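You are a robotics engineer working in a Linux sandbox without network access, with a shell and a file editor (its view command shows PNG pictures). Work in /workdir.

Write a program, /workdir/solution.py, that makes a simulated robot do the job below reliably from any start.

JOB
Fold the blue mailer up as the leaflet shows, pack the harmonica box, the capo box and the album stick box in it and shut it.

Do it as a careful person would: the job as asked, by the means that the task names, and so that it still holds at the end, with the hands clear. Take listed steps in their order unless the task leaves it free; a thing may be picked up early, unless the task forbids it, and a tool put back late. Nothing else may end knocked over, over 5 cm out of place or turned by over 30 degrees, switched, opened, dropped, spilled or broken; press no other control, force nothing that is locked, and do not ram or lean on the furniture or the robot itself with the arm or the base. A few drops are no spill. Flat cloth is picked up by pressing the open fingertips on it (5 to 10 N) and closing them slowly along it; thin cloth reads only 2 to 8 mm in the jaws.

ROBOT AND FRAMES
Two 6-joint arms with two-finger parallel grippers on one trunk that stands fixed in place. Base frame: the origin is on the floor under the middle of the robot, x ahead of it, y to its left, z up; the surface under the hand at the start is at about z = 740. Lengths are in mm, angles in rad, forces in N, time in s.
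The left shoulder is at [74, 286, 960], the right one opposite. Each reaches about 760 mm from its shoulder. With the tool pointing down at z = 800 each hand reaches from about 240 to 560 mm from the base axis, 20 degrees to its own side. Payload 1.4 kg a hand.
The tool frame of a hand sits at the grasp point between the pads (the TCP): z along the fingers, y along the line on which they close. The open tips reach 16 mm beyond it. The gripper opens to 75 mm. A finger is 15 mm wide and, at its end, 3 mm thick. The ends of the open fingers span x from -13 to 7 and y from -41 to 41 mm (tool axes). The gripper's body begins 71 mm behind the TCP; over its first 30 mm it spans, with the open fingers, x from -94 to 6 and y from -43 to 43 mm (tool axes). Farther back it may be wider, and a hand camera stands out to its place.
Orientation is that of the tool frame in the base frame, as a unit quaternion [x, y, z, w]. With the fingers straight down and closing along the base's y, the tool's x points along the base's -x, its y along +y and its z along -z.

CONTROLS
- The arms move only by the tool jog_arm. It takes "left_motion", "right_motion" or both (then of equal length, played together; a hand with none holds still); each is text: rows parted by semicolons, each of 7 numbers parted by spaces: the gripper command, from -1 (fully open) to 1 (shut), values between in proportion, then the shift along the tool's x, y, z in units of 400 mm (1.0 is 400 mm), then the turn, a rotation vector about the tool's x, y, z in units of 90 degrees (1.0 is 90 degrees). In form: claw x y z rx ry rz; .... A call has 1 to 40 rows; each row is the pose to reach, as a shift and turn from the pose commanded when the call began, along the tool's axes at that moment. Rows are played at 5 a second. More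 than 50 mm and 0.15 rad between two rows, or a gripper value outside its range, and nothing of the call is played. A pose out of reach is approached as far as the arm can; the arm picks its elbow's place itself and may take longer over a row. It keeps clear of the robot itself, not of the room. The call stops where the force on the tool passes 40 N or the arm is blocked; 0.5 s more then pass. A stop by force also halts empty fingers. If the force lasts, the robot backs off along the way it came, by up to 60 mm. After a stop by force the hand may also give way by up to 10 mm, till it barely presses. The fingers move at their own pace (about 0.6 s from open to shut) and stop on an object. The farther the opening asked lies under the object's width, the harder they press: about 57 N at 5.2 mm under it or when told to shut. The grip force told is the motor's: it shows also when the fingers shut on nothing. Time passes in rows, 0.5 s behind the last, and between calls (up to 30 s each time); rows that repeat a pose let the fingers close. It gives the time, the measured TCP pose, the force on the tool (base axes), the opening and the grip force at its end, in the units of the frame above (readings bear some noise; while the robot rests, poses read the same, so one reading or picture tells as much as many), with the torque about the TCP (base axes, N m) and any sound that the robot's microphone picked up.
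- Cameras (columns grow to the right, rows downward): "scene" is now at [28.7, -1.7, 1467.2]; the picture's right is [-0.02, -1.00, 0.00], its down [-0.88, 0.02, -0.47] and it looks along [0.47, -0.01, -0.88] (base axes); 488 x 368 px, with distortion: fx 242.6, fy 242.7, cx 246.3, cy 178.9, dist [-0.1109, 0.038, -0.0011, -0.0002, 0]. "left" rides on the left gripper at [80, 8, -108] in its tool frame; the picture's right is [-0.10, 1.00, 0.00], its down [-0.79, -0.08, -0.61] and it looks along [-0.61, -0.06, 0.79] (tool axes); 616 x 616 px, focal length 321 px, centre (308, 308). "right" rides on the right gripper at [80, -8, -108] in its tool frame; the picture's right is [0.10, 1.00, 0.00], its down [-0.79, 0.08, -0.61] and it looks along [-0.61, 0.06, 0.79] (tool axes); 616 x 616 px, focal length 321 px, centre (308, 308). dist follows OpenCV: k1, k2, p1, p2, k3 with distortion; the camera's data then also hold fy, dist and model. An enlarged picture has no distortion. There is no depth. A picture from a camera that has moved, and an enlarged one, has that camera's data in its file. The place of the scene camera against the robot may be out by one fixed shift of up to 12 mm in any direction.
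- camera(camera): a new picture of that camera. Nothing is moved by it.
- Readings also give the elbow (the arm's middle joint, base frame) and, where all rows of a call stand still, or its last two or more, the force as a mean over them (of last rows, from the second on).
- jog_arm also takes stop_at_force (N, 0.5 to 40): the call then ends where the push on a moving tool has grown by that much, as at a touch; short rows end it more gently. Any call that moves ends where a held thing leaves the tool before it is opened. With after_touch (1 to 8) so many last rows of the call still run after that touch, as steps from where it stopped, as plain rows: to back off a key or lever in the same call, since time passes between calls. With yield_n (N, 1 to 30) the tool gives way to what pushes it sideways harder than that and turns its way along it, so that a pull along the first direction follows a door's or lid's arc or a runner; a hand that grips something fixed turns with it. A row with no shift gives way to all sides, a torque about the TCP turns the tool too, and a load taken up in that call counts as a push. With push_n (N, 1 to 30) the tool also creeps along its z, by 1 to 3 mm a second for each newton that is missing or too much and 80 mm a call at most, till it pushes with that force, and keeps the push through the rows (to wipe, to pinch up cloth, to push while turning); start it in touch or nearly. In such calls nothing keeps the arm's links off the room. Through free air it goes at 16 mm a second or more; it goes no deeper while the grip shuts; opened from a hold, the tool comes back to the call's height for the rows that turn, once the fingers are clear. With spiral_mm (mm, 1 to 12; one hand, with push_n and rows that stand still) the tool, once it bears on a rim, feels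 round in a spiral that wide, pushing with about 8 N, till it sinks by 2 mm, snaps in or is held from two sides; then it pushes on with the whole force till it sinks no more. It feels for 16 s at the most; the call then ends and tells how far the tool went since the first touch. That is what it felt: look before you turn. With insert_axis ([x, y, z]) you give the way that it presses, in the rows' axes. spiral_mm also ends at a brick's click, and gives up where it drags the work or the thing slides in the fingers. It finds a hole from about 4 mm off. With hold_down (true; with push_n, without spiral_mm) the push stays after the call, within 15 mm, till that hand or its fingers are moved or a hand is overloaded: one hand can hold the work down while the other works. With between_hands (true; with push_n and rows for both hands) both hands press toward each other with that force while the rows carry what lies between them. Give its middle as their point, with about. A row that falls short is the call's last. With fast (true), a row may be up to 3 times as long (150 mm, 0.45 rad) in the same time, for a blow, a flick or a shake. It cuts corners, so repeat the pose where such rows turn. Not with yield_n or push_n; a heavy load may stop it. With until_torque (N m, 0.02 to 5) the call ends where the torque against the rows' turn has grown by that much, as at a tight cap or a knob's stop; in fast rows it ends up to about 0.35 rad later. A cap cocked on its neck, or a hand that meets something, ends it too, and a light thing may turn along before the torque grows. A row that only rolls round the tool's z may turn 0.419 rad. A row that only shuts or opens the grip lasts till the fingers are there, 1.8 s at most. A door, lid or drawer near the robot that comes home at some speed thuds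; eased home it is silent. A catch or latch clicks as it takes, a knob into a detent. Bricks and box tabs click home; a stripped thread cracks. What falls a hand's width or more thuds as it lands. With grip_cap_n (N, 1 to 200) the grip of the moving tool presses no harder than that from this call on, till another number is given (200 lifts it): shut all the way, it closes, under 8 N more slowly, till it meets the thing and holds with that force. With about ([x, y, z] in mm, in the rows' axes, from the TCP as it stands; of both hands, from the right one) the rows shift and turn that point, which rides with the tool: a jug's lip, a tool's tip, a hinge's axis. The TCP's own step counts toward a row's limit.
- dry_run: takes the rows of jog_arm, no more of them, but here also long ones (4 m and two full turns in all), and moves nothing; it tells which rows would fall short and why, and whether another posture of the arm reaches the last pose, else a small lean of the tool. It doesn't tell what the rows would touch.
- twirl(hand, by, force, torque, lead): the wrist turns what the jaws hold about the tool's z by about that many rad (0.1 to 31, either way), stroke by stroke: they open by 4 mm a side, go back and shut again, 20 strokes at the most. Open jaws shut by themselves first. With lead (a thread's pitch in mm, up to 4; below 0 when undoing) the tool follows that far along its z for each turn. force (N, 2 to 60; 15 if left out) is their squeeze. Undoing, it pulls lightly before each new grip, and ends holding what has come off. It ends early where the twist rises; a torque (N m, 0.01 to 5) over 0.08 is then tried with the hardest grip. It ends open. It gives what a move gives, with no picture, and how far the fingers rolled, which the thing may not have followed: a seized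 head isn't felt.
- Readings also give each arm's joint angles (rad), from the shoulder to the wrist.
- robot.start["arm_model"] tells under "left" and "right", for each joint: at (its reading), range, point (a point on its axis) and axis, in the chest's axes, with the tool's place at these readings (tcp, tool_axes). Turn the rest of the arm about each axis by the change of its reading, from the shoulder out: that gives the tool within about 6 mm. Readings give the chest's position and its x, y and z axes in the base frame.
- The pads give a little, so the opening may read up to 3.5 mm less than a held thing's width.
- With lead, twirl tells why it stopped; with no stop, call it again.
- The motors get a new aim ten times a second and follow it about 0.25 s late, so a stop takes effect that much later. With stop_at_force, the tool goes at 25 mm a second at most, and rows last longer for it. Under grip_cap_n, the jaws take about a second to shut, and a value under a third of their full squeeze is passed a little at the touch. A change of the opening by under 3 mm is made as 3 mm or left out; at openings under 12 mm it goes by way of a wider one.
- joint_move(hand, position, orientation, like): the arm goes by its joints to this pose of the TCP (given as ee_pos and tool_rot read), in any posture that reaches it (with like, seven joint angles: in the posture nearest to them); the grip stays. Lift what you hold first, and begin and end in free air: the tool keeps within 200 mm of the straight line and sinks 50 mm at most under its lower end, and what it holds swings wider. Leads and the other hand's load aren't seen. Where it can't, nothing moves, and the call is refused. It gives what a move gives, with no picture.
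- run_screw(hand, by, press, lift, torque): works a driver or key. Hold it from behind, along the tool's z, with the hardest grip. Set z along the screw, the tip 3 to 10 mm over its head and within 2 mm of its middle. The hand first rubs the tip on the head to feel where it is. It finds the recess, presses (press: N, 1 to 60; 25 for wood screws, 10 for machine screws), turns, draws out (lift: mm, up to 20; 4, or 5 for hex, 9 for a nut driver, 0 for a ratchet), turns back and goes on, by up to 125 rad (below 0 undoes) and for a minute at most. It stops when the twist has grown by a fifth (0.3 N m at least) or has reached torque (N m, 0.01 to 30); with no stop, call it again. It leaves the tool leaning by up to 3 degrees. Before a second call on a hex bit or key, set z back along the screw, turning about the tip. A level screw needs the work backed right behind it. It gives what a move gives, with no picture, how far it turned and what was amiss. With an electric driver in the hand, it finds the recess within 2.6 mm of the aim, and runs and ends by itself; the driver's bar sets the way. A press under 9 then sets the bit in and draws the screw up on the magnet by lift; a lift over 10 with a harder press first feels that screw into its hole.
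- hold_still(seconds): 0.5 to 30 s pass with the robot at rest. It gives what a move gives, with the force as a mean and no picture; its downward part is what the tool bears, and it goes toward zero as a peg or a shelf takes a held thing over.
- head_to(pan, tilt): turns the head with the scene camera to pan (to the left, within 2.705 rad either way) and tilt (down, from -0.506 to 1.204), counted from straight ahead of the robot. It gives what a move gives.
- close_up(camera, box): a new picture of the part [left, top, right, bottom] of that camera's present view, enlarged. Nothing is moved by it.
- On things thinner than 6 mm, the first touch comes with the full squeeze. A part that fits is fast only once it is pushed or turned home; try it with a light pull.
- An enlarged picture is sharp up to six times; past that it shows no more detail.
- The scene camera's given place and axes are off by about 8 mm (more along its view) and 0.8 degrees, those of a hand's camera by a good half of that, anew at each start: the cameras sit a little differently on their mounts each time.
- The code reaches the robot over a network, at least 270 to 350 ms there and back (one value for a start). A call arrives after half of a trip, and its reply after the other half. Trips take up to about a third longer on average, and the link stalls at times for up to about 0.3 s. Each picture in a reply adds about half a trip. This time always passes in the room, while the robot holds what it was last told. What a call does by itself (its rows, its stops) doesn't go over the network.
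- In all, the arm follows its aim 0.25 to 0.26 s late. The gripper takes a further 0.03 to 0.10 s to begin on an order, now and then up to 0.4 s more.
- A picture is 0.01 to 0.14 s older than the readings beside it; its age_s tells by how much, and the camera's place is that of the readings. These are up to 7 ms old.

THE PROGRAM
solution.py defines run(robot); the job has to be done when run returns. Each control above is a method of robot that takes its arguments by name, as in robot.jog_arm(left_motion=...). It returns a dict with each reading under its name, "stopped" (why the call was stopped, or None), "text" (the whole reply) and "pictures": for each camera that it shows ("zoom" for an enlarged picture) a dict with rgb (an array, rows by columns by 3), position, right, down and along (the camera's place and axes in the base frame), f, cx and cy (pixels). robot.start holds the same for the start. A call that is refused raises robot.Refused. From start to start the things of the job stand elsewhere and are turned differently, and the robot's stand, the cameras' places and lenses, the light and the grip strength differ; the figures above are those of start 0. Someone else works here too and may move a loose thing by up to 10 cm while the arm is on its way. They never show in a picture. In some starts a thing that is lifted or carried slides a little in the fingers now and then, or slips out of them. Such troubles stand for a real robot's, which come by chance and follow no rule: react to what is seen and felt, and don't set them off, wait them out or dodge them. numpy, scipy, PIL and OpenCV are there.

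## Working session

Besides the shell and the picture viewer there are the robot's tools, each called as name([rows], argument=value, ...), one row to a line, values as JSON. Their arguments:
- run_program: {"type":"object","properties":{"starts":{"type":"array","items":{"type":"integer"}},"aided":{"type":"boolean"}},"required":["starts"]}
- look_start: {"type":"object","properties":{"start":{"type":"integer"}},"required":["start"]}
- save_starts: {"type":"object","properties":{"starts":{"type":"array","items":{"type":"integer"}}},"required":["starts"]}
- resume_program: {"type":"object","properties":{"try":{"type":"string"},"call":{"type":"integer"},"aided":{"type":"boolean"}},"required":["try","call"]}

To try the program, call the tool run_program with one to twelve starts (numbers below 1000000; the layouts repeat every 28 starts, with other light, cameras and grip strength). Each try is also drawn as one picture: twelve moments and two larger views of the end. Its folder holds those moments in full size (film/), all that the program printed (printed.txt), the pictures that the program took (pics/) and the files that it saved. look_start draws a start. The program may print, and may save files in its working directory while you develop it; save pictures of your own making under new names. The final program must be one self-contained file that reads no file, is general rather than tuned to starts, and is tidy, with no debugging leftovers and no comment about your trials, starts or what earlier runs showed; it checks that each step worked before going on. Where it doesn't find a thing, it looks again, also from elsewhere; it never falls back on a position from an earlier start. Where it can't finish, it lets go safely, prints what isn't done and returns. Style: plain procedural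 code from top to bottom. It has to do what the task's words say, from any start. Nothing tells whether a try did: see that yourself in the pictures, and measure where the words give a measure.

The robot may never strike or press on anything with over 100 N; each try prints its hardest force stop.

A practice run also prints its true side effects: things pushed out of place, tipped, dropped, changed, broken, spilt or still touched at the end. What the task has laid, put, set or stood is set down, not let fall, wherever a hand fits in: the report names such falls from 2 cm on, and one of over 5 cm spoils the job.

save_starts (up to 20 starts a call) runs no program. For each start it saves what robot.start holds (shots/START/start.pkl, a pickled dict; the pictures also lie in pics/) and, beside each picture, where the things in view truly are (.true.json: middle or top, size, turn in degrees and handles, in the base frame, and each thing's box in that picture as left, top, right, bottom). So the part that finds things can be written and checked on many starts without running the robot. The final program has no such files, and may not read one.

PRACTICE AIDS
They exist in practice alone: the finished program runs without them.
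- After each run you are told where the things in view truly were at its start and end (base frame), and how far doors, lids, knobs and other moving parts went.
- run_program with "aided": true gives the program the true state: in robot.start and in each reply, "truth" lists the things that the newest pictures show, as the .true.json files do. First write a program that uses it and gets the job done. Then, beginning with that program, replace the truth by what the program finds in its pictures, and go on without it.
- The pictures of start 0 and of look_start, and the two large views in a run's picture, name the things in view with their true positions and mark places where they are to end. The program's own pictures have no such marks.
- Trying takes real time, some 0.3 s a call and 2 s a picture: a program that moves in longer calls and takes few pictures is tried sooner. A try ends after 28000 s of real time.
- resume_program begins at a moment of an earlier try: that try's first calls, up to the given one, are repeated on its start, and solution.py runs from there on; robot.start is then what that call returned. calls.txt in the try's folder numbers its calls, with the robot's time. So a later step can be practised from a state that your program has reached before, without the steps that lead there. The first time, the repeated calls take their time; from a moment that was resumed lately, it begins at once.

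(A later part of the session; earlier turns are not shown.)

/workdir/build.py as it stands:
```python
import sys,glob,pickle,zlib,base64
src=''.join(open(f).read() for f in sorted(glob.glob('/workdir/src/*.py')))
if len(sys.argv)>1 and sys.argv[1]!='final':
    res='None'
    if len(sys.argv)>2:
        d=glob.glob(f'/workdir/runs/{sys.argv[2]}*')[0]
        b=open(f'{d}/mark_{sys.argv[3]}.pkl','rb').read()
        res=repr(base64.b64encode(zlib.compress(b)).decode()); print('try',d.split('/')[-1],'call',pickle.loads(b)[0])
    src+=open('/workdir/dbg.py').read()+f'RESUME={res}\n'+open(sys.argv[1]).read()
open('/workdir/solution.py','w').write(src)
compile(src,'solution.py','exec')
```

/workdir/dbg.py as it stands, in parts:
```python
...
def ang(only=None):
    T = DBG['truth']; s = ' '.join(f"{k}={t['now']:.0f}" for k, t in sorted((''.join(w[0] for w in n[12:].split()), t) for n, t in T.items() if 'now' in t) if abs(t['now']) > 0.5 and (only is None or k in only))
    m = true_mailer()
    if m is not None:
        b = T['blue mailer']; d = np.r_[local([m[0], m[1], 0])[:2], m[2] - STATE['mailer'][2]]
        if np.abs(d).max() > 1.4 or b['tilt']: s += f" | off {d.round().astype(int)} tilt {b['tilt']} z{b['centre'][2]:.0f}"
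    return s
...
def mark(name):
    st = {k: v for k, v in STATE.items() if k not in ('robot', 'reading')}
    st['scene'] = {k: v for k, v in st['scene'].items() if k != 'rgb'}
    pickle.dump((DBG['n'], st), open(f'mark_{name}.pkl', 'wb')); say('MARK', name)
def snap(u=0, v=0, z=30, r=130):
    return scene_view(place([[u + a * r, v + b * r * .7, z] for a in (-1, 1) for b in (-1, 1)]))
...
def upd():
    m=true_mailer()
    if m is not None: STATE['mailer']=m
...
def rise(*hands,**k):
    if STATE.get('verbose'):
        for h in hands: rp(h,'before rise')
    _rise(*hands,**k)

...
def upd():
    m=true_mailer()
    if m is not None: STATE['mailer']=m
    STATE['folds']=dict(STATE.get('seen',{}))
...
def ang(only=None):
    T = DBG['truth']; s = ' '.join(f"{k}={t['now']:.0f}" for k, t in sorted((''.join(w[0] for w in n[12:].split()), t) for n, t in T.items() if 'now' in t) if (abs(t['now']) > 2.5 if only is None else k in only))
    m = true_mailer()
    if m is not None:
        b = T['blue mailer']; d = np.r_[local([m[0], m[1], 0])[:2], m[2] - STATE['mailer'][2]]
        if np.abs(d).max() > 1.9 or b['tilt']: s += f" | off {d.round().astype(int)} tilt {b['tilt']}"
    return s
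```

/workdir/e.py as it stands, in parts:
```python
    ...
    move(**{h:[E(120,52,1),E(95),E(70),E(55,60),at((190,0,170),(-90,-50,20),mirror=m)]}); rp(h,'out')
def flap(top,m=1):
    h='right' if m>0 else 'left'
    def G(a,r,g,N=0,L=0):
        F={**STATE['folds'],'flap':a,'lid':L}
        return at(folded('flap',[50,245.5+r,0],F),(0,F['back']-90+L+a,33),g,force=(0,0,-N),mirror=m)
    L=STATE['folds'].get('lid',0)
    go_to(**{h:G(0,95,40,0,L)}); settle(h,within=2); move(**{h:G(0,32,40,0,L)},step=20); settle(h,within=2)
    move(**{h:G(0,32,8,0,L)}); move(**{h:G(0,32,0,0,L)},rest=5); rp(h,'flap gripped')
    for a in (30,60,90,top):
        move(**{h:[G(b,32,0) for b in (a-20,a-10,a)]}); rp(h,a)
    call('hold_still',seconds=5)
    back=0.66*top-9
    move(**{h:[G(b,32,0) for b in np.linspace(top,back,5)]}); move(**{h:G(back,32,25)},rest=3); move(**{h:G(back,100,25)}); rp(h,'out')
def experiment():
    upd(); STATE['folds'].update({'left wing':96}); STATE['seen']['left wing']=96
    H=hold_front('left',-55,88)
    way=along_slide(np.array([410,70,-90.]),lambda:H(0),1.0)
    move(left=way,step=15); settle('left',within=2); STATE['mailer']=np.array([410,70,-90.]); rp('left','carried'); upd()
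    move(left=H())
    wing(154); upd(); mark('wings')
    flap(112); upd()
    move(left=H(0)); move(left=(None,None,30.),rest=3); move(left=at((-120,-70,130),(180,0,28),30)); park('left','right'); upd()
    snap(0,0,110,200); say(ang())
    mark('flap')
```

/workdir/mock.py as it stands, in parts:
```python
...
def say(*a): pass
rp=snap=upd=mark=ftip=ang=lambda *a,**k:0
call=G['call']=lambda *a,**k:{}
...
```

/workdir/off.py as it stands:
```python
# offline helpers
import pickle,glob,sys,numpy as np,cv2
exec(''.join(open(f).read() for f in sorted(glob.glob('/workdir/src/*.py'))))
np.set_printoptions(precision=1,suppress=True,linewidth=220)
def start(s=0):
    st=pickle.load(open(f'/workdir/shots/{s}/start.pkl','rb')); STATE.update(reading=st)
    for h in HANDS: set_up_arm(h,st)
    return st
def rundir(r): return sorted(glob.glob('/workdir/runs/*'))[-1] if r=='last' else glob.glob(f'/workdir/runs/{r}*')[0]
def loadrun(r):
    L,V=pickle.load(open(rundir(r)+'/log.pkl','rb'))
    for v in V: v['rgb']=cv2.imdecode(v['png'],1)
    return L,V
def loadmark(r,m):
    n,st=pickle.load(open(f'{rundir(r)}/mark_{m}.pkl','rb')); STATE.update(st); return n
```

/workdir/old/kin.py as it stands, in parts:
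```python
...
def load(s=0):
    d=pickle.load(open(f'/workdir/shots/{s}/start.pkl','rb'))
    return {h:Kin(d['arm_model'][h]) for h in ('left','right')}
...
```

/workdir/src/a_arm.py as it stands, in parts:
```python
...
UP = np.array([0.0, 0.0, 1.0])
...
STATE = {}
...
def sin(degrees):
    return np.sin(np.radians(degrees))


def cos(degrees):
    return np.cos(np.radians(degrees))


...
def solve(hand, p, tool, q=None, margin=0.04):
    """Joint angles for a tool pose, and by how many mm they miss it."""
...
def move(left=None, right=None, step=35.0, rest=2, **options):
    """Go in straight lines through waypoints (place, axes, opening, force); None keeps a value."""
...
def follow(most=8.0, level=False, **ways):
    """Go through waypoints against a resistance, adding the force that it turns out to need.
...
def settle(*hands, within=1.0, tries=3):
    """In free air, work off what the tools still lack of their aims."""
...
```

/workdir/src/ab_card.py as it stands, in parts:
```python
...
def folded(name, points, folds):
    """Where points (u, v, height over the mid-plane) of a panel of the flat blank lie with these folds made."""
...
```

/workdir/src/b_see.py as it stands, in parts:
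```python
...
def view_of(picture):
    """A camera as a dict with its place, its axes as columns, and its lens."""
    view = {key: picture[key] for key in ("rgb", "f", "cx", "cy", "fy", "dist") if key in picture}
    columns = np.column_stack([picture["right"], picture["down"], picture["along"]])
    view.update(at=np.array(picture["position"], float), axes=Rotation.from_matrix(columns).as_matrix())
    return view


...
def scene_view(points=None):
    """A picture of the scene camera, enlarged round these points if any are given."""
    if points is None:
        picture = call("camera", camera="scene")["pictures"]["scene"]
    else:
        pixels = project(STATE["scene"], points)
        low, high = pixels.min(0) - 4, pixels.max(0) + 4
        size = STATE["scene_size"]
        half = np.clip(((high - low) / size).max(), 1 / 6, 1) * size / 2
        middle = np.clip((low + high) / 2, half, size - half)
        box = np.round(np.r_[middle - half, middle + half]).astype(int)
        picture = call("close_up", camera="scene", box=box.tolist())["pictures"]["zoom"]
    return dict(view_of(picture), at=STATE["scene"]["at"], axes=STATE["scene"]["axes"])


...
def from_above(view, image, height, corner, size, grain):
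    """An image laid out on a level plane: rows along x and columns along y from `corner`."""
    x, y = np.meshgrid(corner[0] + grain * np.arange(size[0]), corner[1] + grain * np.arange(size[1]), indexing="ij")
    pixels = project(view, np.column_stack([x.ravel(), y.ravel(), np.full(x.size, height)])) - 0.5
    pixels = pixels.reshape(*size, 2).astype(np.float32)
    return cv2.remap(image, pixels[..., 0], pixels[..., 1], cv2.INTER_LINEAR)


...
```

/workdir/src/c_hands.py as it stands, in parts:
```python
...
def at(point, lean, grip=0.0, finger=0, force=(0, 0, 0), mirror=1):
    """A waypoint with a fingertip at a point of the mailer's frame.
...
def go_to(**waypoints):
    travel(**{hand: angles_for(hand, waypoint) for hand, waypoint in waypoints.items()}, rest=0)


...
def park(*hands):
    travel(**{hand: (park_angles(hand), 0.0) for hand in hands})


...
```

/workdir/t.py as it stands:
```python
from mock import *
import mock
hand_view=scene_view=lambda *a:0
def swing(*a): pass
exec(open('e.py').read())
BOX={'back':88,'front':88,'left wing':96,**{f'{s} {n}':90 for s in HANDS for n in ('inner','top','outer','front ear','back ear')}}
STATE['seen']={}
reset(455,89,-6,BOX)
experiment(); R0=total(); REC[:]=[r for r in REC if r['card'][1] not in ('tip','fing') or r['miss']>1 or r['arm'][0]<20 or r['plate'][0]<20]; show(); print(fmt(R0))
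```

```bash
cd /workdir && python3 - <<'E'
s=open('e.py').read()
a=s.index('def flap'); b=s.index('def experiment')
s=s[:a]+'''PIT=50
def flap(top,m=1):
    h='right' if m>0 else 'left'
    def G(a,g,u=52,r=32,L=0):
        F={**STATE['folds'],'flap':a,'lid':L}
        return at(folded('flap',[u,245.5+r,0],F),(0,F['back']-90+L+a,PIT),g,mirror=m)
    L=STATE['folds'].get('lid',0)
    go_to(**{h:G(0,40,125,45,L)}); settle(h,within=2); move(**{h:G(0,40,L=L)},step=20); settle(h,within=2)
    move(**{h:G(0,8,L=L)}); move(**{h:G(0,0,L=L)},rest=5); rp(h,'flap gripped')
    for a in (30,60,90,top):
        move(**{h:[G(b,0) for b in (a-20,a-10,a)]}); rp(h,a)
    call('hold_still',seconds=5)
    back=0.66*top-9
    move(**{h:[G(b,0) for b in np.linspace(top,back,5)]}); move(**{h:G(back,25)},rest=3); move(**{h:G(back,25,135,55)}); rp(h,'out')
'''+s[b:]
open('e.py','w').write(s)
E
python3 t.py; python3 build.py e.py 049 box
```

```text
   flap:31 miss 30 | jm 0.04 4 | card 20 tip lid | plate 59 j4 | arm 53 body body
   flap:34 miss 30 | jm 0.04 4 | card 20 tip lid | plate 59 j4 | arm 52 body body
miss 30 | jm 0.04 4 | card -1.4 fing front | plate 59 j4 | arm 48 body cam
try 049_start0 call 393
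```

```bash
cd /workdir && for p in 62 72 80; do sed -i "s/^PIT=.*/PIT=$p/" e.py; echo PIT $p; python3 t.py 2>&1 | tail -6; done; python3 -c "
from chk import *
start(0); print(STATE['right']['range'].round(2).tolist())"
```

```text
PIT 62
   flap:31 miss 23 | jm 0.04 4 | card 20 tip lid | plate 75 j4 | arm 68 body tip
   flap:34 miss 23 | jm 0.04 4 | card 20 tip lid | plate 76 j4 | arm 68 body tip
miss 23 | jm 0.04 4 | card -1.4 fing front | plate 75 j4 | arm 48 body cam
PIT 72
   flap:31 miss 15 | jm 0.04 4 | card 21 tip lid | plate 92 j4 | arm 71 body tip
   flap:34 miss 15 | jm 0.04 4 | card 21 tip lid | plate 93 j4 | arm 71 body tip
miss 15 | jm 0.04 4 | card -1.4 fing front | plate 84 cam | arm 48 body cam
PIT 80
   flap:31 miss 8 | jm 0.04 4 | card 16 body right wing | plate 109 j4 | arm 72 body tip
   flap:34 miss 8 | jm 0.04 4 | card 16 body right wing | plate 109 j4 | arm 72 body tip
miss 8 | jm 0.04 4 | card -1.4 fing front | plate 84 cam | arm 48 body cam
[[-2.58, 3.02], [-1.54, 2.06], [0.03, 3.05], [-1.54, 1.54], [0.03, 3.11], [-2.06, 2.06]]
```

```bash
cd /workdir && sed -i "s/^PIT=.*/PIT=68/; s/\[410,70,-90.\]/[440,70,-90.]/g; s/flap(112)/flap(110)/; s/\[G(b,0) for b in (a-20,a-10,a)\]/[G(b,0,L=-b*0.06) for b in (a-20,a-10,a)]/" e.py; python3 t.py 2>&1 | tail -6;  python3 build.py e.py 049 box
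```

```text
   flap:31 miss 7 | jm 0.04 4 | card 10 tip lid | plate 116 j4 | arm 75 body fing
   flap:34 miss 13 | jm 0.04 4 | card 16 tip lid | plate 107 j4 | arm 70 body tip
miss 13 | jm 0.04 4 | card -1.4 tip front | plate 107 j4 | arm 48 body cam
try 049_start0 call 393
```

resume_program(try="049_start0", call=393, aided=true)

```text
start 0: the program ran to its end; ended at 943 s after 49 calls; force stops 0; side effects: none; picture: runs/050_start0/film.png
truly, at the start (base frame, mm): blue mailer middle [405.0, 129.0, 741.0], turned -77.0 degrees; harmonica box middle [435.0, -346.0, 756.0], turned 162.0 degrees; blue mailer inside top [409.0, 130.0, 743.0], turned -77.0 degrees; capo box middle [457.0, -277.0, 756.0], turned 162.0 degrees; album stick box middle [479.0, -209.0, 756.0], turned 162.0 degrees; blue mailer front wall middle [312.0, 107.0, 741.0], turned to 0.0 degrees (shut 90.0, open 0.0); blue mailer right front ear middle [342.0, -15.0, 741.0], turned to -0.0 degrees (shut 90.0, open 0.0); order board middle [457.0, -277.0, 744.0], turned 162.0 degrees; blue mailer right inner wall middle [455.0, -84.0, 741.0], turned to 0.0 degrees (shut 90.0, open 0.0); blue mailer right wall top middle [446.0, -46.0, 741.0], turned to 0.0 degrees (shut 90.0, open 0.0); blue mailer left front ear middle [284.0, 231.0, 741.0], turned to -0.0 degrees (shut 90.0, open 0.0); blue mailer right outer wall middle [437.0, -7.0, 741.0], turned to -0.0 degrees (shut 90.0, open 0.0); blue mailer left outer wall middle [373.0, 265.0, 741.0], turned to -0.0 degrees (shut 90.0, open 0.0); blue mailer back wall middle [498.0, 151.0, 741.0], turned to -0.0 degrees (shut 90.0, open 0.0); blue mailer right back ear middle [525.0, 28.0, 741.0], turned to 0.0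 degrees (shut 90.0, open 0.0); blue mailer left wall top middle [364.0, 304.0, 741.0], turned to 0.0 degrees (shut 90.0, open 0.0)
truly, at the end (base frame, mm): blue mailer middle [453.0, 81.0, 741.0], turned -88.0 degrees; harmonica box middle [435.0, -346.0, 756.0], turned 162.0 degrees; blue mailer inside top [457.0, 81.0, 743.0], turned -88.0 degrees; capo box middle [457.0, -277.0, 756.0], turned 162.0 degrees; album stick box middle [479.0, -209.0, 756.0], turned 162.0 degrees; purple mini plug middle [542.0, 607.0, 754.0], turned 90.0 degrees; red mini plug middle [542.0, 639.0, 754.0], turned 90.0 degrees; order board middle [457.0, -277.0, 744.0], turned 162.0 degrees; blue mailer left wall top middle [450.0, 181.0, 815.0], turned to 89.4 degrees (shut 90.0, open 0.0); blue mailer left lid wing middle [479.0, 171.0, 871.0], turned to 96.0 degrees (shut 90.0, open 0.0); green mini plug middle [542.0, 671.0, 754.0], turned 90.0 degrees; blue mailer left outer wall middle [449.0, 184.0, 778.0], turned to 89.6 degrees (shut 90.0, open 0.0); blue mailer left inner wall middle [450.0, 177.0, 779.0], turned to 90.0 degrees (shut 90.0, open 0.0); blue mailer left back ear middle [482.0, 182.0, 776.0], turned to 89.5 degrees (shut 90.0, open 0.0)
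truly, parts that move: blue mailer front wall turns from 90 (shut) to 0 (open) degrees: 0 at the start, 0 to 91 on the way, 89.3 at the end; blue mailer right front ear turns from 90 (shut) to 0 (open) degrees: -0 at the start, -0 to 89.5 on the way, 89.5 at the end; blue mailer right inner wall turns from 90 (shut) to 0 (open) degrees: 0 at the start, 0 to 88 on the way, 88 at the end; blue mailer right wall top turns from 90 (shut) to 0 (open) degrees: 0 at the start, 0 to 91.7 on the way, 91.1 at the end; blue mailer left front ear turns from 90 (shut) to 0 (open) degrees: -0 at the start, -0.7 to 143.3 on the way, 89.5 at the end; blue mailer right outer wall turns from 90 (shut) to 0 (open) degrees: -0 at the start, -0 to 89.6 on the way, 89.6 at the end; blue mailer left outer wall turns from 90 (shut) to 0 (open) degrees: -0 at the start, -0 to 90.4 on the way, 89.6 at the end; blue mailer back wall turns from 90 (shut) to 0 (open) degrees: -0 at the start, -0 to 90.7 on the way, 90.7 at the end
```

```bash
cd /workdir && cat > o.sh <<'E'
cat $(ls -d runs/* | tail -1)/out.txt | grep -v STOP | sed -E 's/ (rbe|rfe|lbe|lfe|row|low)=(89|90)//g; s/ (riw|liw|rwt|lwt)=(88|89|90|91|92)//g'
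E
sh o.sh
```

```text
[401] gripped l tip [-54.4 -60.2  43.5] err [ 0.6 -0.4  0.1] F [0 0 0] op 2  | bw=89 fw=89 llw=96
[402] carried l tip [-55.8 -62.3  43.2] err [-0.8 -1.8 -0.2] F [0 2 0] op 2  | bw=89 fw=89 llw=96 | off [-3  0  1] tilt 1
[408] behind wing r tip [141.8  83.  136.5] err [ 1.2 -3.  -3.2] F [ 0 -1  1] op 0  | bw=89 fw=89 llw=96 | off [-1  1  0] tilt 2
[409]     r tip [146  61 144] lack [-2  1 -4] ff [-0.  -0.5  0. ] op 0 bw=90 llw=96 rlw=2 | off [-1  1  0] tilt 2
[410]     r tip [144  44 141] lack [-2  5  0] ff [-1.5 -1.4 -0.7] op 0 llw=96 rlw=11 | off [-1  1  0] tilt 3
[411]     r tip [137  32 140] lack [-1  3  2] ff [-3.2 -0.4 -1.3] op 0 llw=96 rlw=23 | off [-1  1  0] tilt 3
[412]     r tip [128  27 143] lack [-1 -3 -1] ff [-4.1  0.6 -1.4] op 0 llw=96 rlw=29 | off [-1  1  0] tilt 4
[413]     r tip [117  18 143] lack [-1 -2 -1] ff [-4.4  0.8 -1.4] op 0 llw=96 rlw=50 | off [-1  1  0] tilt 4
[414]     r tip [101  12 143] lack [ 0 -1 -1] ff [-4.8  1.4 -1.5] op 0 llw=96 rlw=79 | off [-1  1  0] tilt 4
[415]     r tip [ 82   6 144] lack [ 5  4 -2] ff [-4.6  1.8 -1.4] op 0 l=0 rlw=105 | off [-2  2  1] tilt 2
[416]     r tip [ 72  11 143] lack [ 2  2 -1] ff [-3.8  2.8 -1.6] op 0 l=-1 rlw=115 | off [-2  2  1] tilt 2
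[417]     r tip [ 63  21 137] lack [-1 -2  4] ff [-3.5  3.9 -1.9] op 0 l=-2 rlw=126 | off [-2  3  1] tilt 1
[418]     r tip [ 55  31 140] lack [-2 -3  1] ff [-2.3  3.2 -0.9] op 0 l=-3 rlw=135 | off [-3  3  2] tilt 0
[419]     r tip [ 49  38 140] lack [-2 -2  1] ff [-1.6  2.6 -0.5] op 0 l=-4 rlw=144 | off [-3  3  2] tilt 0
[420]     r tip [ 48  38 140] lack [-1 -2  1] ff [-1.6  2.2 -0.3] op 0 l=-4 rlw=145 | off [-3  4  2] tilt 0
[422] out r tip [191.8   4.5 180.2] err [ 1.8  4.5 10.2] F [0 0 0] op 0  | bw=89 fw=88 llw=96 rlw=86 | off [-3  3  2] tilt 1
[422] MARK wings
[429] flap gripped r tip [ 53.3  66.3 217.2] err [ 1.3 -0.5 -2.5] F [-1  2  0] op 2  | bw=89 fw=89 l=-4 llw=96 rlw=86 | off [0 0 0] tilt 1
[430] 30 r tip [ 51.8  38.1 211.8] err [ -0.2 -13.4  -4.4] F [-1  1  1] op 2  | bw=89 fw=88 l=5 llw=96 rlw=86 tf=17
[431]   >> the left forearm leant on something, up to 6 N
[431] 60 r tip [ 55.   46.  205.1] err [ 3.   2.6 -0.6] F [-2  1  3] op 2  | bw=87 fw=88 l=-4 llw=96 rlw=86 tf=58 | off [ 2  4 -2] tilt 2
[432]   >> the left forearm leant on something, up to 8 N
[432] 90 r tip [ 53.5  41.  188.4] err [ 1.5 -0.5 -2.3] F [-1 -1  2] op 2  | fw=86 llw=96 rlw=86 tf=84 | off [1 5 0] tilt 0
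[433] 110 r tip [ 47.6  38.2 179.6] err [-4.2 -6.4 -0.4] F [ 0 -5  3] op 2 MISS 1 | fw=86 l=8 llw=96 rlw=86 tf=95 | off [-5  9  2] tilt 0
[435]   >> the left forearm leant on something, up to 18 N
[436]   >> the left forearm leant on something, up to 17 N
[437]   >> the left forearm leant on something, up to 5 N
[437] out r tip [135.8  12.7 220.6] err [ 0.8 -1.1  7.3] F [-1  1 -1] op 25 MISS 8 | bw=91 fw=88 l=5 llw=96 rlw=86 tf=67 | off [-4  4  1] tilt 0
[442] llw=96
[442] MARK flap
```

```bash
cd /workdir && cp e.py old/e_wing050.py
cat > e.py <<'E'
def close(m=-1):
    h='right' if m>0 else 'left'
    F0=dict(STATE['folds'])
    def fork(L,a,tau,r=42,F=0,lift=0):
        F={**F0,'lid':L,'flap':a}
        p=folded('flap',[0,245.5+r,-2.5],F); c=folded('lid',[0,245.5,-2.5],F); d=folded('lid',[0,200,-2.5],F)-c
        y=np.array([cos(tau),sin(tau)]); g,s=np.linalg.solve(np.column_stack([y,-d[1:]]),(c-p)[1:])
        g=np.clip(g if s>0.1 else 52,40,56)
        return at(p+lift*UP,(0,tau,25),g-2,1,F*np.array([0,sin(L)*0.8,-cos(L*0.8)]),m)
    L0,a0=F0['lid'],F0['flap']
    go_to(**{h:fork(L0,a0,5,lift=40)}); move(**{h:fork(L0,a0,5,lift=10)}); settle(h,within=1.5)
    STATE['verbose']=('l','tf','rlw','llw')
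    follow(5,**{h:[fork(L,a,tau,F=F) for L,a,tau,F in ((L0+2,a0+4,5,0.5),(8,80,5,1.5),(16,88,5,2.5),(24,96,5,3),(32,102,5,3.5),(40,107,8,3.5),(46,110,12,3.5),(52,110,16,3.5),(58,110,20,3.5),(63,108,22,3.5),(67,106,24,3.5))]})
    STATE['verbose']=0
    snap(0,0,90,150); mark('entered')
    def P(L,g,F,tau,r=74):
        return at(folded('lid',[0,131.8+r,-2.5],{**F0,'lid':L}),(0,tau,25),g,-1,F*np.array([0,-cos(L),-sin(L)]),m)
    move(**{h:P(68,58,3,15)},step=5); rp(h); move(**{h:P(69,72,3,5)},step=5); rp(h)
    STATE['verbose']=('l','tf','rlw','llw')
    follow(6,**{h:[P(L,72,3,0) for L in (74,80,85,90,92,93)]}); STATE['verbose']=0
    call('hold_still',seconds=8); rp(h)
    move(**{h:[P(90,72,0,0),P(80,72,0,0)]},step=3); rp(h); rise(h); rp(h)
def experiment():
    upd(); STATE['folds'].update({'flap':67,'lid':2,'back':89})
    close()
    park('left'); snap(0,0,60,170); say(ang())
    call('hold_still',seconds=20); snap(0,0,60,170); say(ang())
    mark('shut')
E
sed -i "s/reset(455,89,-6,BOX)/reset(453,81,2,BOX)/" t.py; python3 t.py 2>&1 | tail -6;  python3 build.py e.py 050 flap
```

```text
    experiment(); R0=total(); REC[:]=[r for r in REC if r['card'][1] not in ('tip','fing') or r['miss']>1 or r['arm'][0]<20 or r['plate'][0]<20]; show(); print(fmt(R0))
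    ~~~~~~~~~~^^
  File "<string>", line 25, in experiment
  File "<string>", line 11, in close
  File "<string>", line 9, in fork
TypeError: unsupported operand type(s) for *: 'dict' and 'float'
try 050_start0 call 442
```

```bash
cd /workdir && sed -i "s/def fork(L,a,tau,r=42,F=0,lift=0):/def fork(L,a,tau,r=42,N=0,lift=0):/; s/g-2,1,F\*np.array/g-2,1,N*np.array/; s/fork(L,a,tau,F=F)/fork(L,a,tau,N=F)/" e.py; python3 t.py 2>&1 | tail -6;  python3 build.py e.py 050 flap
```

```text
   follow:283 miss 0 | jm 0.92 4 | card -0.24 body flap | plate 175 fing | arm 402 body upper
   follow:283 miss 0 | jm 0.93 4 | card -0.21 body flap | plate 175 fing | arm 402 body upper
   follow:283 miss 0 | jm 0.93 4 | card -0.37 body flap | plate 175 fing | arm 402 body upper
   close:22 miss 0 | jm 0.87 4 | card -1.4 body flap | plate 175 fing | arm 402 body upper
   close:22 miss 0 | jm 0.54 4 | card -1.4 body flap | plate 179 fing | arm 402 body upper
miss 0 | jm 0.088 4 | card -1.4 fing flap | plate 157 tip | arm 392 body upper
try 050_start0 call 442
```

resume_program(try="050_start0", call=442, aided=true)

```text
start 0: the program ran to its end; ended at 1020 s after 33 calls; force stops 0; side effects: none; picture: runs/051_start0/film.png
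truly, at the start (base frame, mm): blue mailer middle [405.0, 129.0, 741.0], turned -77.0 degrees; harmonica box middle [435.0, -346.0, 756.0], turned 162.0 degrees; blue mailer inside top [409.0, 130.0, 743.0], turned -77.0 degrees; capo box middle [457.0, -277.0, 756.0], turned 162.0 degrees; album stick box middle [479.0, -209.0, 756.0], turned 162.0 degrees; blue mailer front wall middle [312.0, 107.0, 741.0], turned to 0.0 degrees (shut 90.0, open 0.0); blue mailer right front ear middle [342.0, -15.0, 741.0], turned to -0.0 degrees (shut 90.0, open 0.0); order board middle [457.0, -277.0, 744.0], turned 162.0 degrees; blue mailer right inner wall middle [455.0, -84.0, 741.0], turned to 0.0 degrees (shut 90.0, open 0.0); blue mailer right wall top middle [446.0, -46.0, 741.0], turned to 0.0 degrees (shut 90.0, open 0.0); blue mailer left front ear middle [284.0, 231.0, 741.0], turned to -0.0 degrees (shut 90.0, open 0.0); blue mailer right outer wall middle [437.0, -7.0, 741.0], turned to -0.0 degrees (shut 90.0, open 0.0); blue mailer left outer wall middle [373.0, 265.0, 741.0], turned to -0.0 degrees (shut 90.0, open 0.0); blue mailer back wall middle [498.0, 151.0, 741.0], turned to -0.0 degrees (shut 90.0, open 0.0); blue mailer right back ear middle [525.0, 28.0, 741.0], turned to 0.0 degrees (shut 90.0, open 0.0); blue mailer left wall top middle [364.0, 304.0, 741.0], turned to 0.0 degrees (shut 90.0, open 0.0)
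truly, at the end (base frame, mm): blue mailer middle [451.0, 78.0, 741.0], turned -86.0 degrees; harmonica box middle [435.0, -346.0, 756.0], turned 162.0 degrees; capo box middle [457.0, -277.0, 756.0], turned 162.0 degrees; album stick box middle [479.0, -209.0, 756.0], turned 162.0 degrees; purple mini plug middle [542.0, 607.0, 754.0], turned 90.0 degrees; red mini plug middle [542.0, 639.0, 754.0], turned 90.0 degrees; order board middle [457.0, -277.0, 744.0], turned 162.0 degrees; blue mailer left wall top middle [444.0, 178.0, 815.0], turned to 89.4 degrees (shut 90.0, open 0.0); green mini plug middle [542.0, 671.0, 754.0], turned 90.0 degrees; blue mailer left front ear middle [411.0, 176.0, 777.0], turned to 89.5 degrees (shut 90.0, open 0.0); blue mailer left outer wall middle [444.0, 181.0, 778.0], turned to 89.6 degrees (shut 90.0, open 0.0); blue mailer left inner wall middle [445.0, 174.0, 779.0], turned to 90.1 degrees (shut 90.0, open 0.0); blue mailer left lid wing middle [446.0, 167.0, 785.0], turned to 95.9 degrees (shut 90.0, open 0.0)
truly, parts that move: blue mailer front wall turns from 90 (shut) to 0 (open) degrees: 0 at the start, 0 to 91 on the way, 89.3 at the end; blue mailer right front ear turns from 90 (shut) to 0 (open) degrees: -0 at the start, -0 to -0 on the way, -0 at the end; blue mailer right inner wall turns from 90 (shut) to 0 (open) degrees: 0 at the start, 0 to 88.3 on the way, 88.3 at the end; blue mailer right wall top turns from 90 (shut) to 0 (open) degrees: 0 at the start, 0 to 91.5 on the way, 91.1 at the end; blue mailer left front ear turns from 90 (shut) to 0 (open) degrees: -0 at the start, -0 to 89.5 on the way, 89.5 at the end; blue mailer right outer wall turns from 90 (shut) to 0 (open) degrees: -0 at the start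, -0 to 89.6 on the way, 89.6 at the end; blue mailer left outer wall turns from 90 (shut) to 0 (open) degrees: -0 at the start, -0 to 89.6 on the way, 89.6 at the end; blue mailer back wall turns from 90 (shut) to 0 (open) degrees: -0 at the start, -0 to 91.1 on the way, 91 at the end
```

```bash
cd /workdir && sh o.sh; cat mont.py | head -12
```

```text
[449]     l tip [ -2  38 206] lack [ 2  3 -2] ff [-0.   0.  -0.5] op 50 l=4 llw=96 rlw=86 tf=70
[450]     l tip [ -2  29 193] lack [2 1 1] ff [ 0.3  0.6 -2. ] op 50 l=8 llw=96 rlw=86 tf=83
[451]     l tip [ -2  17 180] lack [ 2 -2  0] ff [ 0.6  1.1 -2.9] op 50 l=14 llw=96 rlw=86 tf=93
[452]     l tip [ -2   1 163] lack [2 0 0] ff [ 0.8  1.3 -3.4] op 46 l=24 llw=96 rlw=86 tf=100
[453]     l tip [ -1  -6 148] lack [ 1  0 -1] ff [ 1.   1.9 -3.8] op 46 l=29 llw=96 rlw=86 tf=108
[454]     l tip [  0  -6 138] lack [ 0 -5 -5] ff [ 1.3  2.4 -4. ] op 49 l=32 llw=96 rlw=88 tf=114 | off [1 2 0] tilt 0
[455]     l tip [  2 -10 130] lack [-2 -5 -7] ff [ 1.6  2.3 -4.8] op 49 l=38 llw=96 rlw=88 tf=114 | off [2 5 0] tilt 0
[456]     l tip [  2 -16 118] lack [-2 -3 -4] ff [ 1.8  2.5 -5.8] op 49 l=48 llw=96 rlw=88 tf=113 | off [3 7 0] tilt 0
[457]     l tip [  2 -19 106] lack [-2 -3 -1] ff [ 1.7  2.6 -6.1] op 50 l=57 llw=96 rlw=89 tf=109 | off [ 3 10  1] tilt 0
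[458]     l tip [  3 -19 101] lack [-3 -5 -4] ff [ 1.3  2.3 -5.5] op 54 l=60 llw=96 rlw=89 tf=107 | off [ 3 12  1] tilt 0
[459]     l tip [  3 -22  94] lack [-3 -5 -3] ff [ 1.   1.9 -5.4] op 54 l=65 llw=96 rlw=89 tf=106 | off [ 3 12  1] tilt 0
[460] MARK entered
[461] l tip [  1.3 -33.3  96.4] err [ 1.3  2.5 -1.2] F [-1 -1  3] op 58  | bw=91 fw=89 l=65 llw=96 rlw=89 tf=106 | off [3 3 2] tilt 0
[462] l tip [  1.  -43.3  98.5] err [ 1.   1.  -2.5] F [-1 -1  2] op 72  | bw=91 fw=89 l=66 llw=96 rlw=89 tf=105 | off [ 3 -1  2] tilt 0
[463]     l tip [  1 -45  97] lack [-1 -2  1] ff [-0.  -0.8 -2.9] op 72 l=71 llw=96 rlw=89 tf=103 | off [ 3 -2  2] tilt 0
[464]     l tip [  2 -48  90] lack [-2 -1  1] ff [-0.2 -0.8 -2.4] op 72 l=78 llw=96 rlw=89 tf=100 | off [ 3 -2  2] tilt 0
[465]     l tip [  2 -49  84] lack [-2 -1  0] ff [-0.5 -0.7 -2. ] op 72 l=82 llw=96 rlw=89 tf=96 | off [ 3 -2  2] tilt 0
[466]     l tip [  1 -49  79] lack [-1 -2 -1] ff [-0.9 -0.5 -1.8] op 72 l=88 llw=96 rlw=89 tf=92 | off [ 3 -2  2] tilt 0
[467]     l tip [  2 -50  76] lack [-2 -1 -1] ff [-0.9 -0.6 -1.8] op 72 l=89 llw=96 rlw=89 tf=90 | off [ 3 -2  2] tilt 0
[468]     l tip [  1 -50  74] lack [-1 -1  0] ff [-1.2 -0.6 -1.9] op 72 l=91 llw=96 rlw=89 tf=89 | off [ 3 -2  2] tilt 0
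[469] l tip [  1.4 -49.4  73.9] err [ 1.4  1.4 -0.2] F [0 1 4] op 72  | bw=91 fw=89 l=91 llw=96 rlw=89 tf=88 | off [ 3 -2  2] tilt 0
[470] l tip [ -0.5 -50.3  88.2] err [-0.5 -1.4 -2.6] F [ 0  0 -1] op 72  | bw=91 fw=89 l=91 llw=96 rlw=89 tf=88 | off [ 3 -2  2] tilt 0
[471] l tip [  4.5 -40.9 184.1] err [4.6 8.  3.3] F [ 0  0 -1] op 72  | bw=91 fw=89 l=91 llw=96 rlw=89 tf=88 | off [ 3 -2  2] tilt 0
[473] llw=96 | off [ 3 -2  2] tilt 0
[475] llw=96 | off [ 3 -2  2] tilt 0
[475] MARK shut
import sys,glob,numpy as np,cv2,os
# usage: mont.py run cols [scale] nums...
run=sys.argv[1]
run=sorted(glob.glob('runs/*'))[-1] if run=='last' else glob.glob(f'runs/{run}*')[0]
cols=int(sys.argv[2]); sc=float(sys.argv[3])
fs=sorted(glob.glob(run+'/pics/*.png'))
sel=sys.argv[4:]
if sel:
    out=[]
    for s in sel:
        a,b=(s.split('-')+[s])[:2] if '-' in s else (s,s)
        out+=[f for f in fs if int(a)<=int(os.path.basename(f).split('_')[0])<=int(b)]
```

```bash
cd /workdir && cp e.py old/e_close051.py; python3 mont.py last 3 1 && python3 - <<'E'
import cv2,numpy as np
im=cv2.imread('/workdir/tmp/m.png'); cv2.imwrite('/workdir/tmp/m.png',(255*(im/255.)**0.7).astype('uint8')); print(im.shape)
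E
```

```text
runs/051_start0 4
(744, 1464, 3)
```

View /workdir/tmp/m.png

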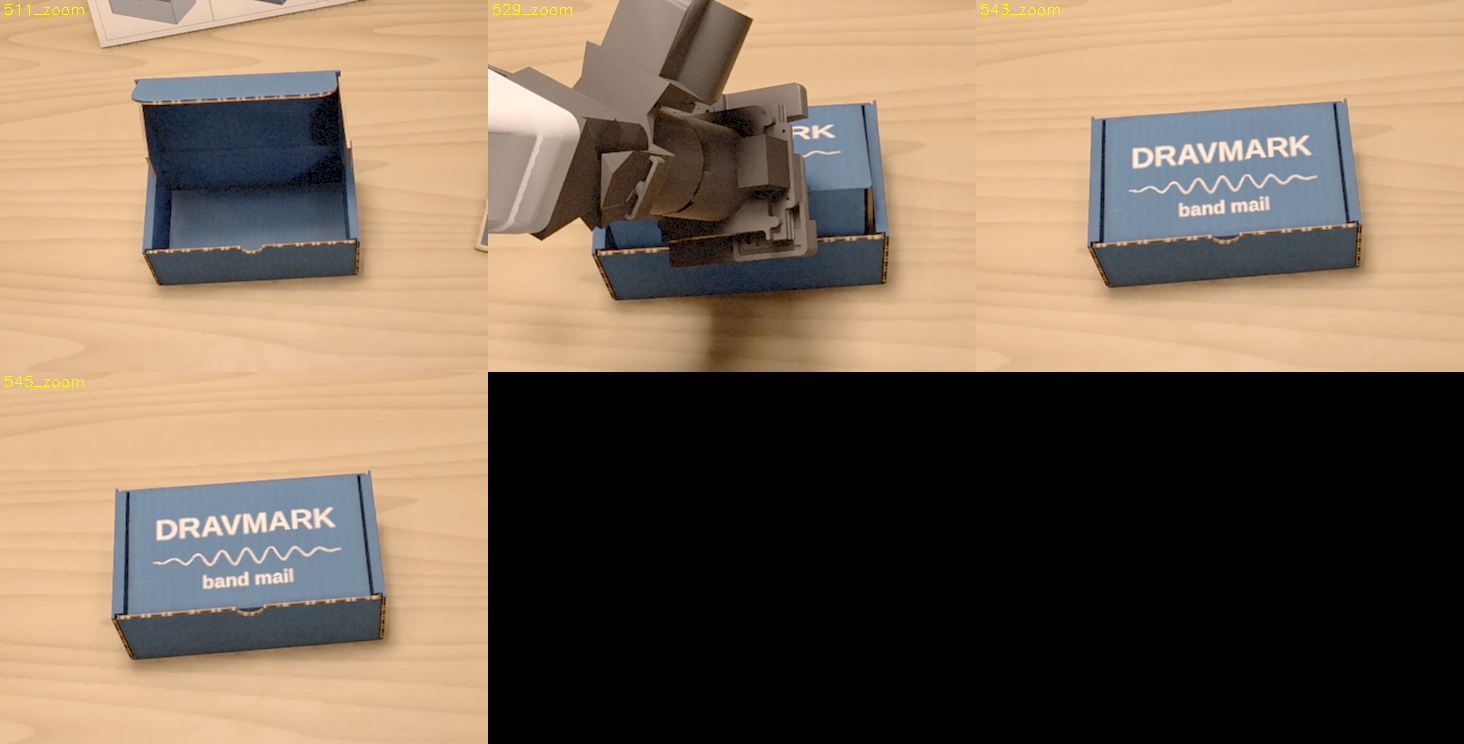

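```bash
cd /workdir
python3 - <<'E'
from off import *
import json
ims=[]
for s in range(28):
    st=start(s); v=view_of(st['pictures']['scene'])
    im=from_above(v,v['rgb'],740,(100,-600),(200,325),4.0)[::-1,::-1].copy()
    im=(255*(im/255.)**0.7).astype('uint8')
    T={t['name']:t for t in json.load(open(glob.glob(f'shots/{s}/pics/*scene*.true.json')[0]))} if 0 else None
    for x in (200,400,600,800): cv2.line(im,(0,199-(x-100)//4),(6,199-(x-100)//4),(255,255,255),1)
    cv2.putText(im,str(s),(8,14),0,0.5,(255,255,0),1); ims.append(im)
cv2.imwrite('tmp/m.png',np.vstack([np.hstack(ims[i:i+4]) for i in range(0,28,4)])[...,::-1])
E
ls shots/3 shots/3/pics
```

```text
shots/3:
pics
start.pkl

shots/3/pics:
000_left.json
000_left.png
000_left.true.json
000_right.json
000_right.png
000_right.true.json
000_scene.json
000_scene.png
000_scene.true.json
```

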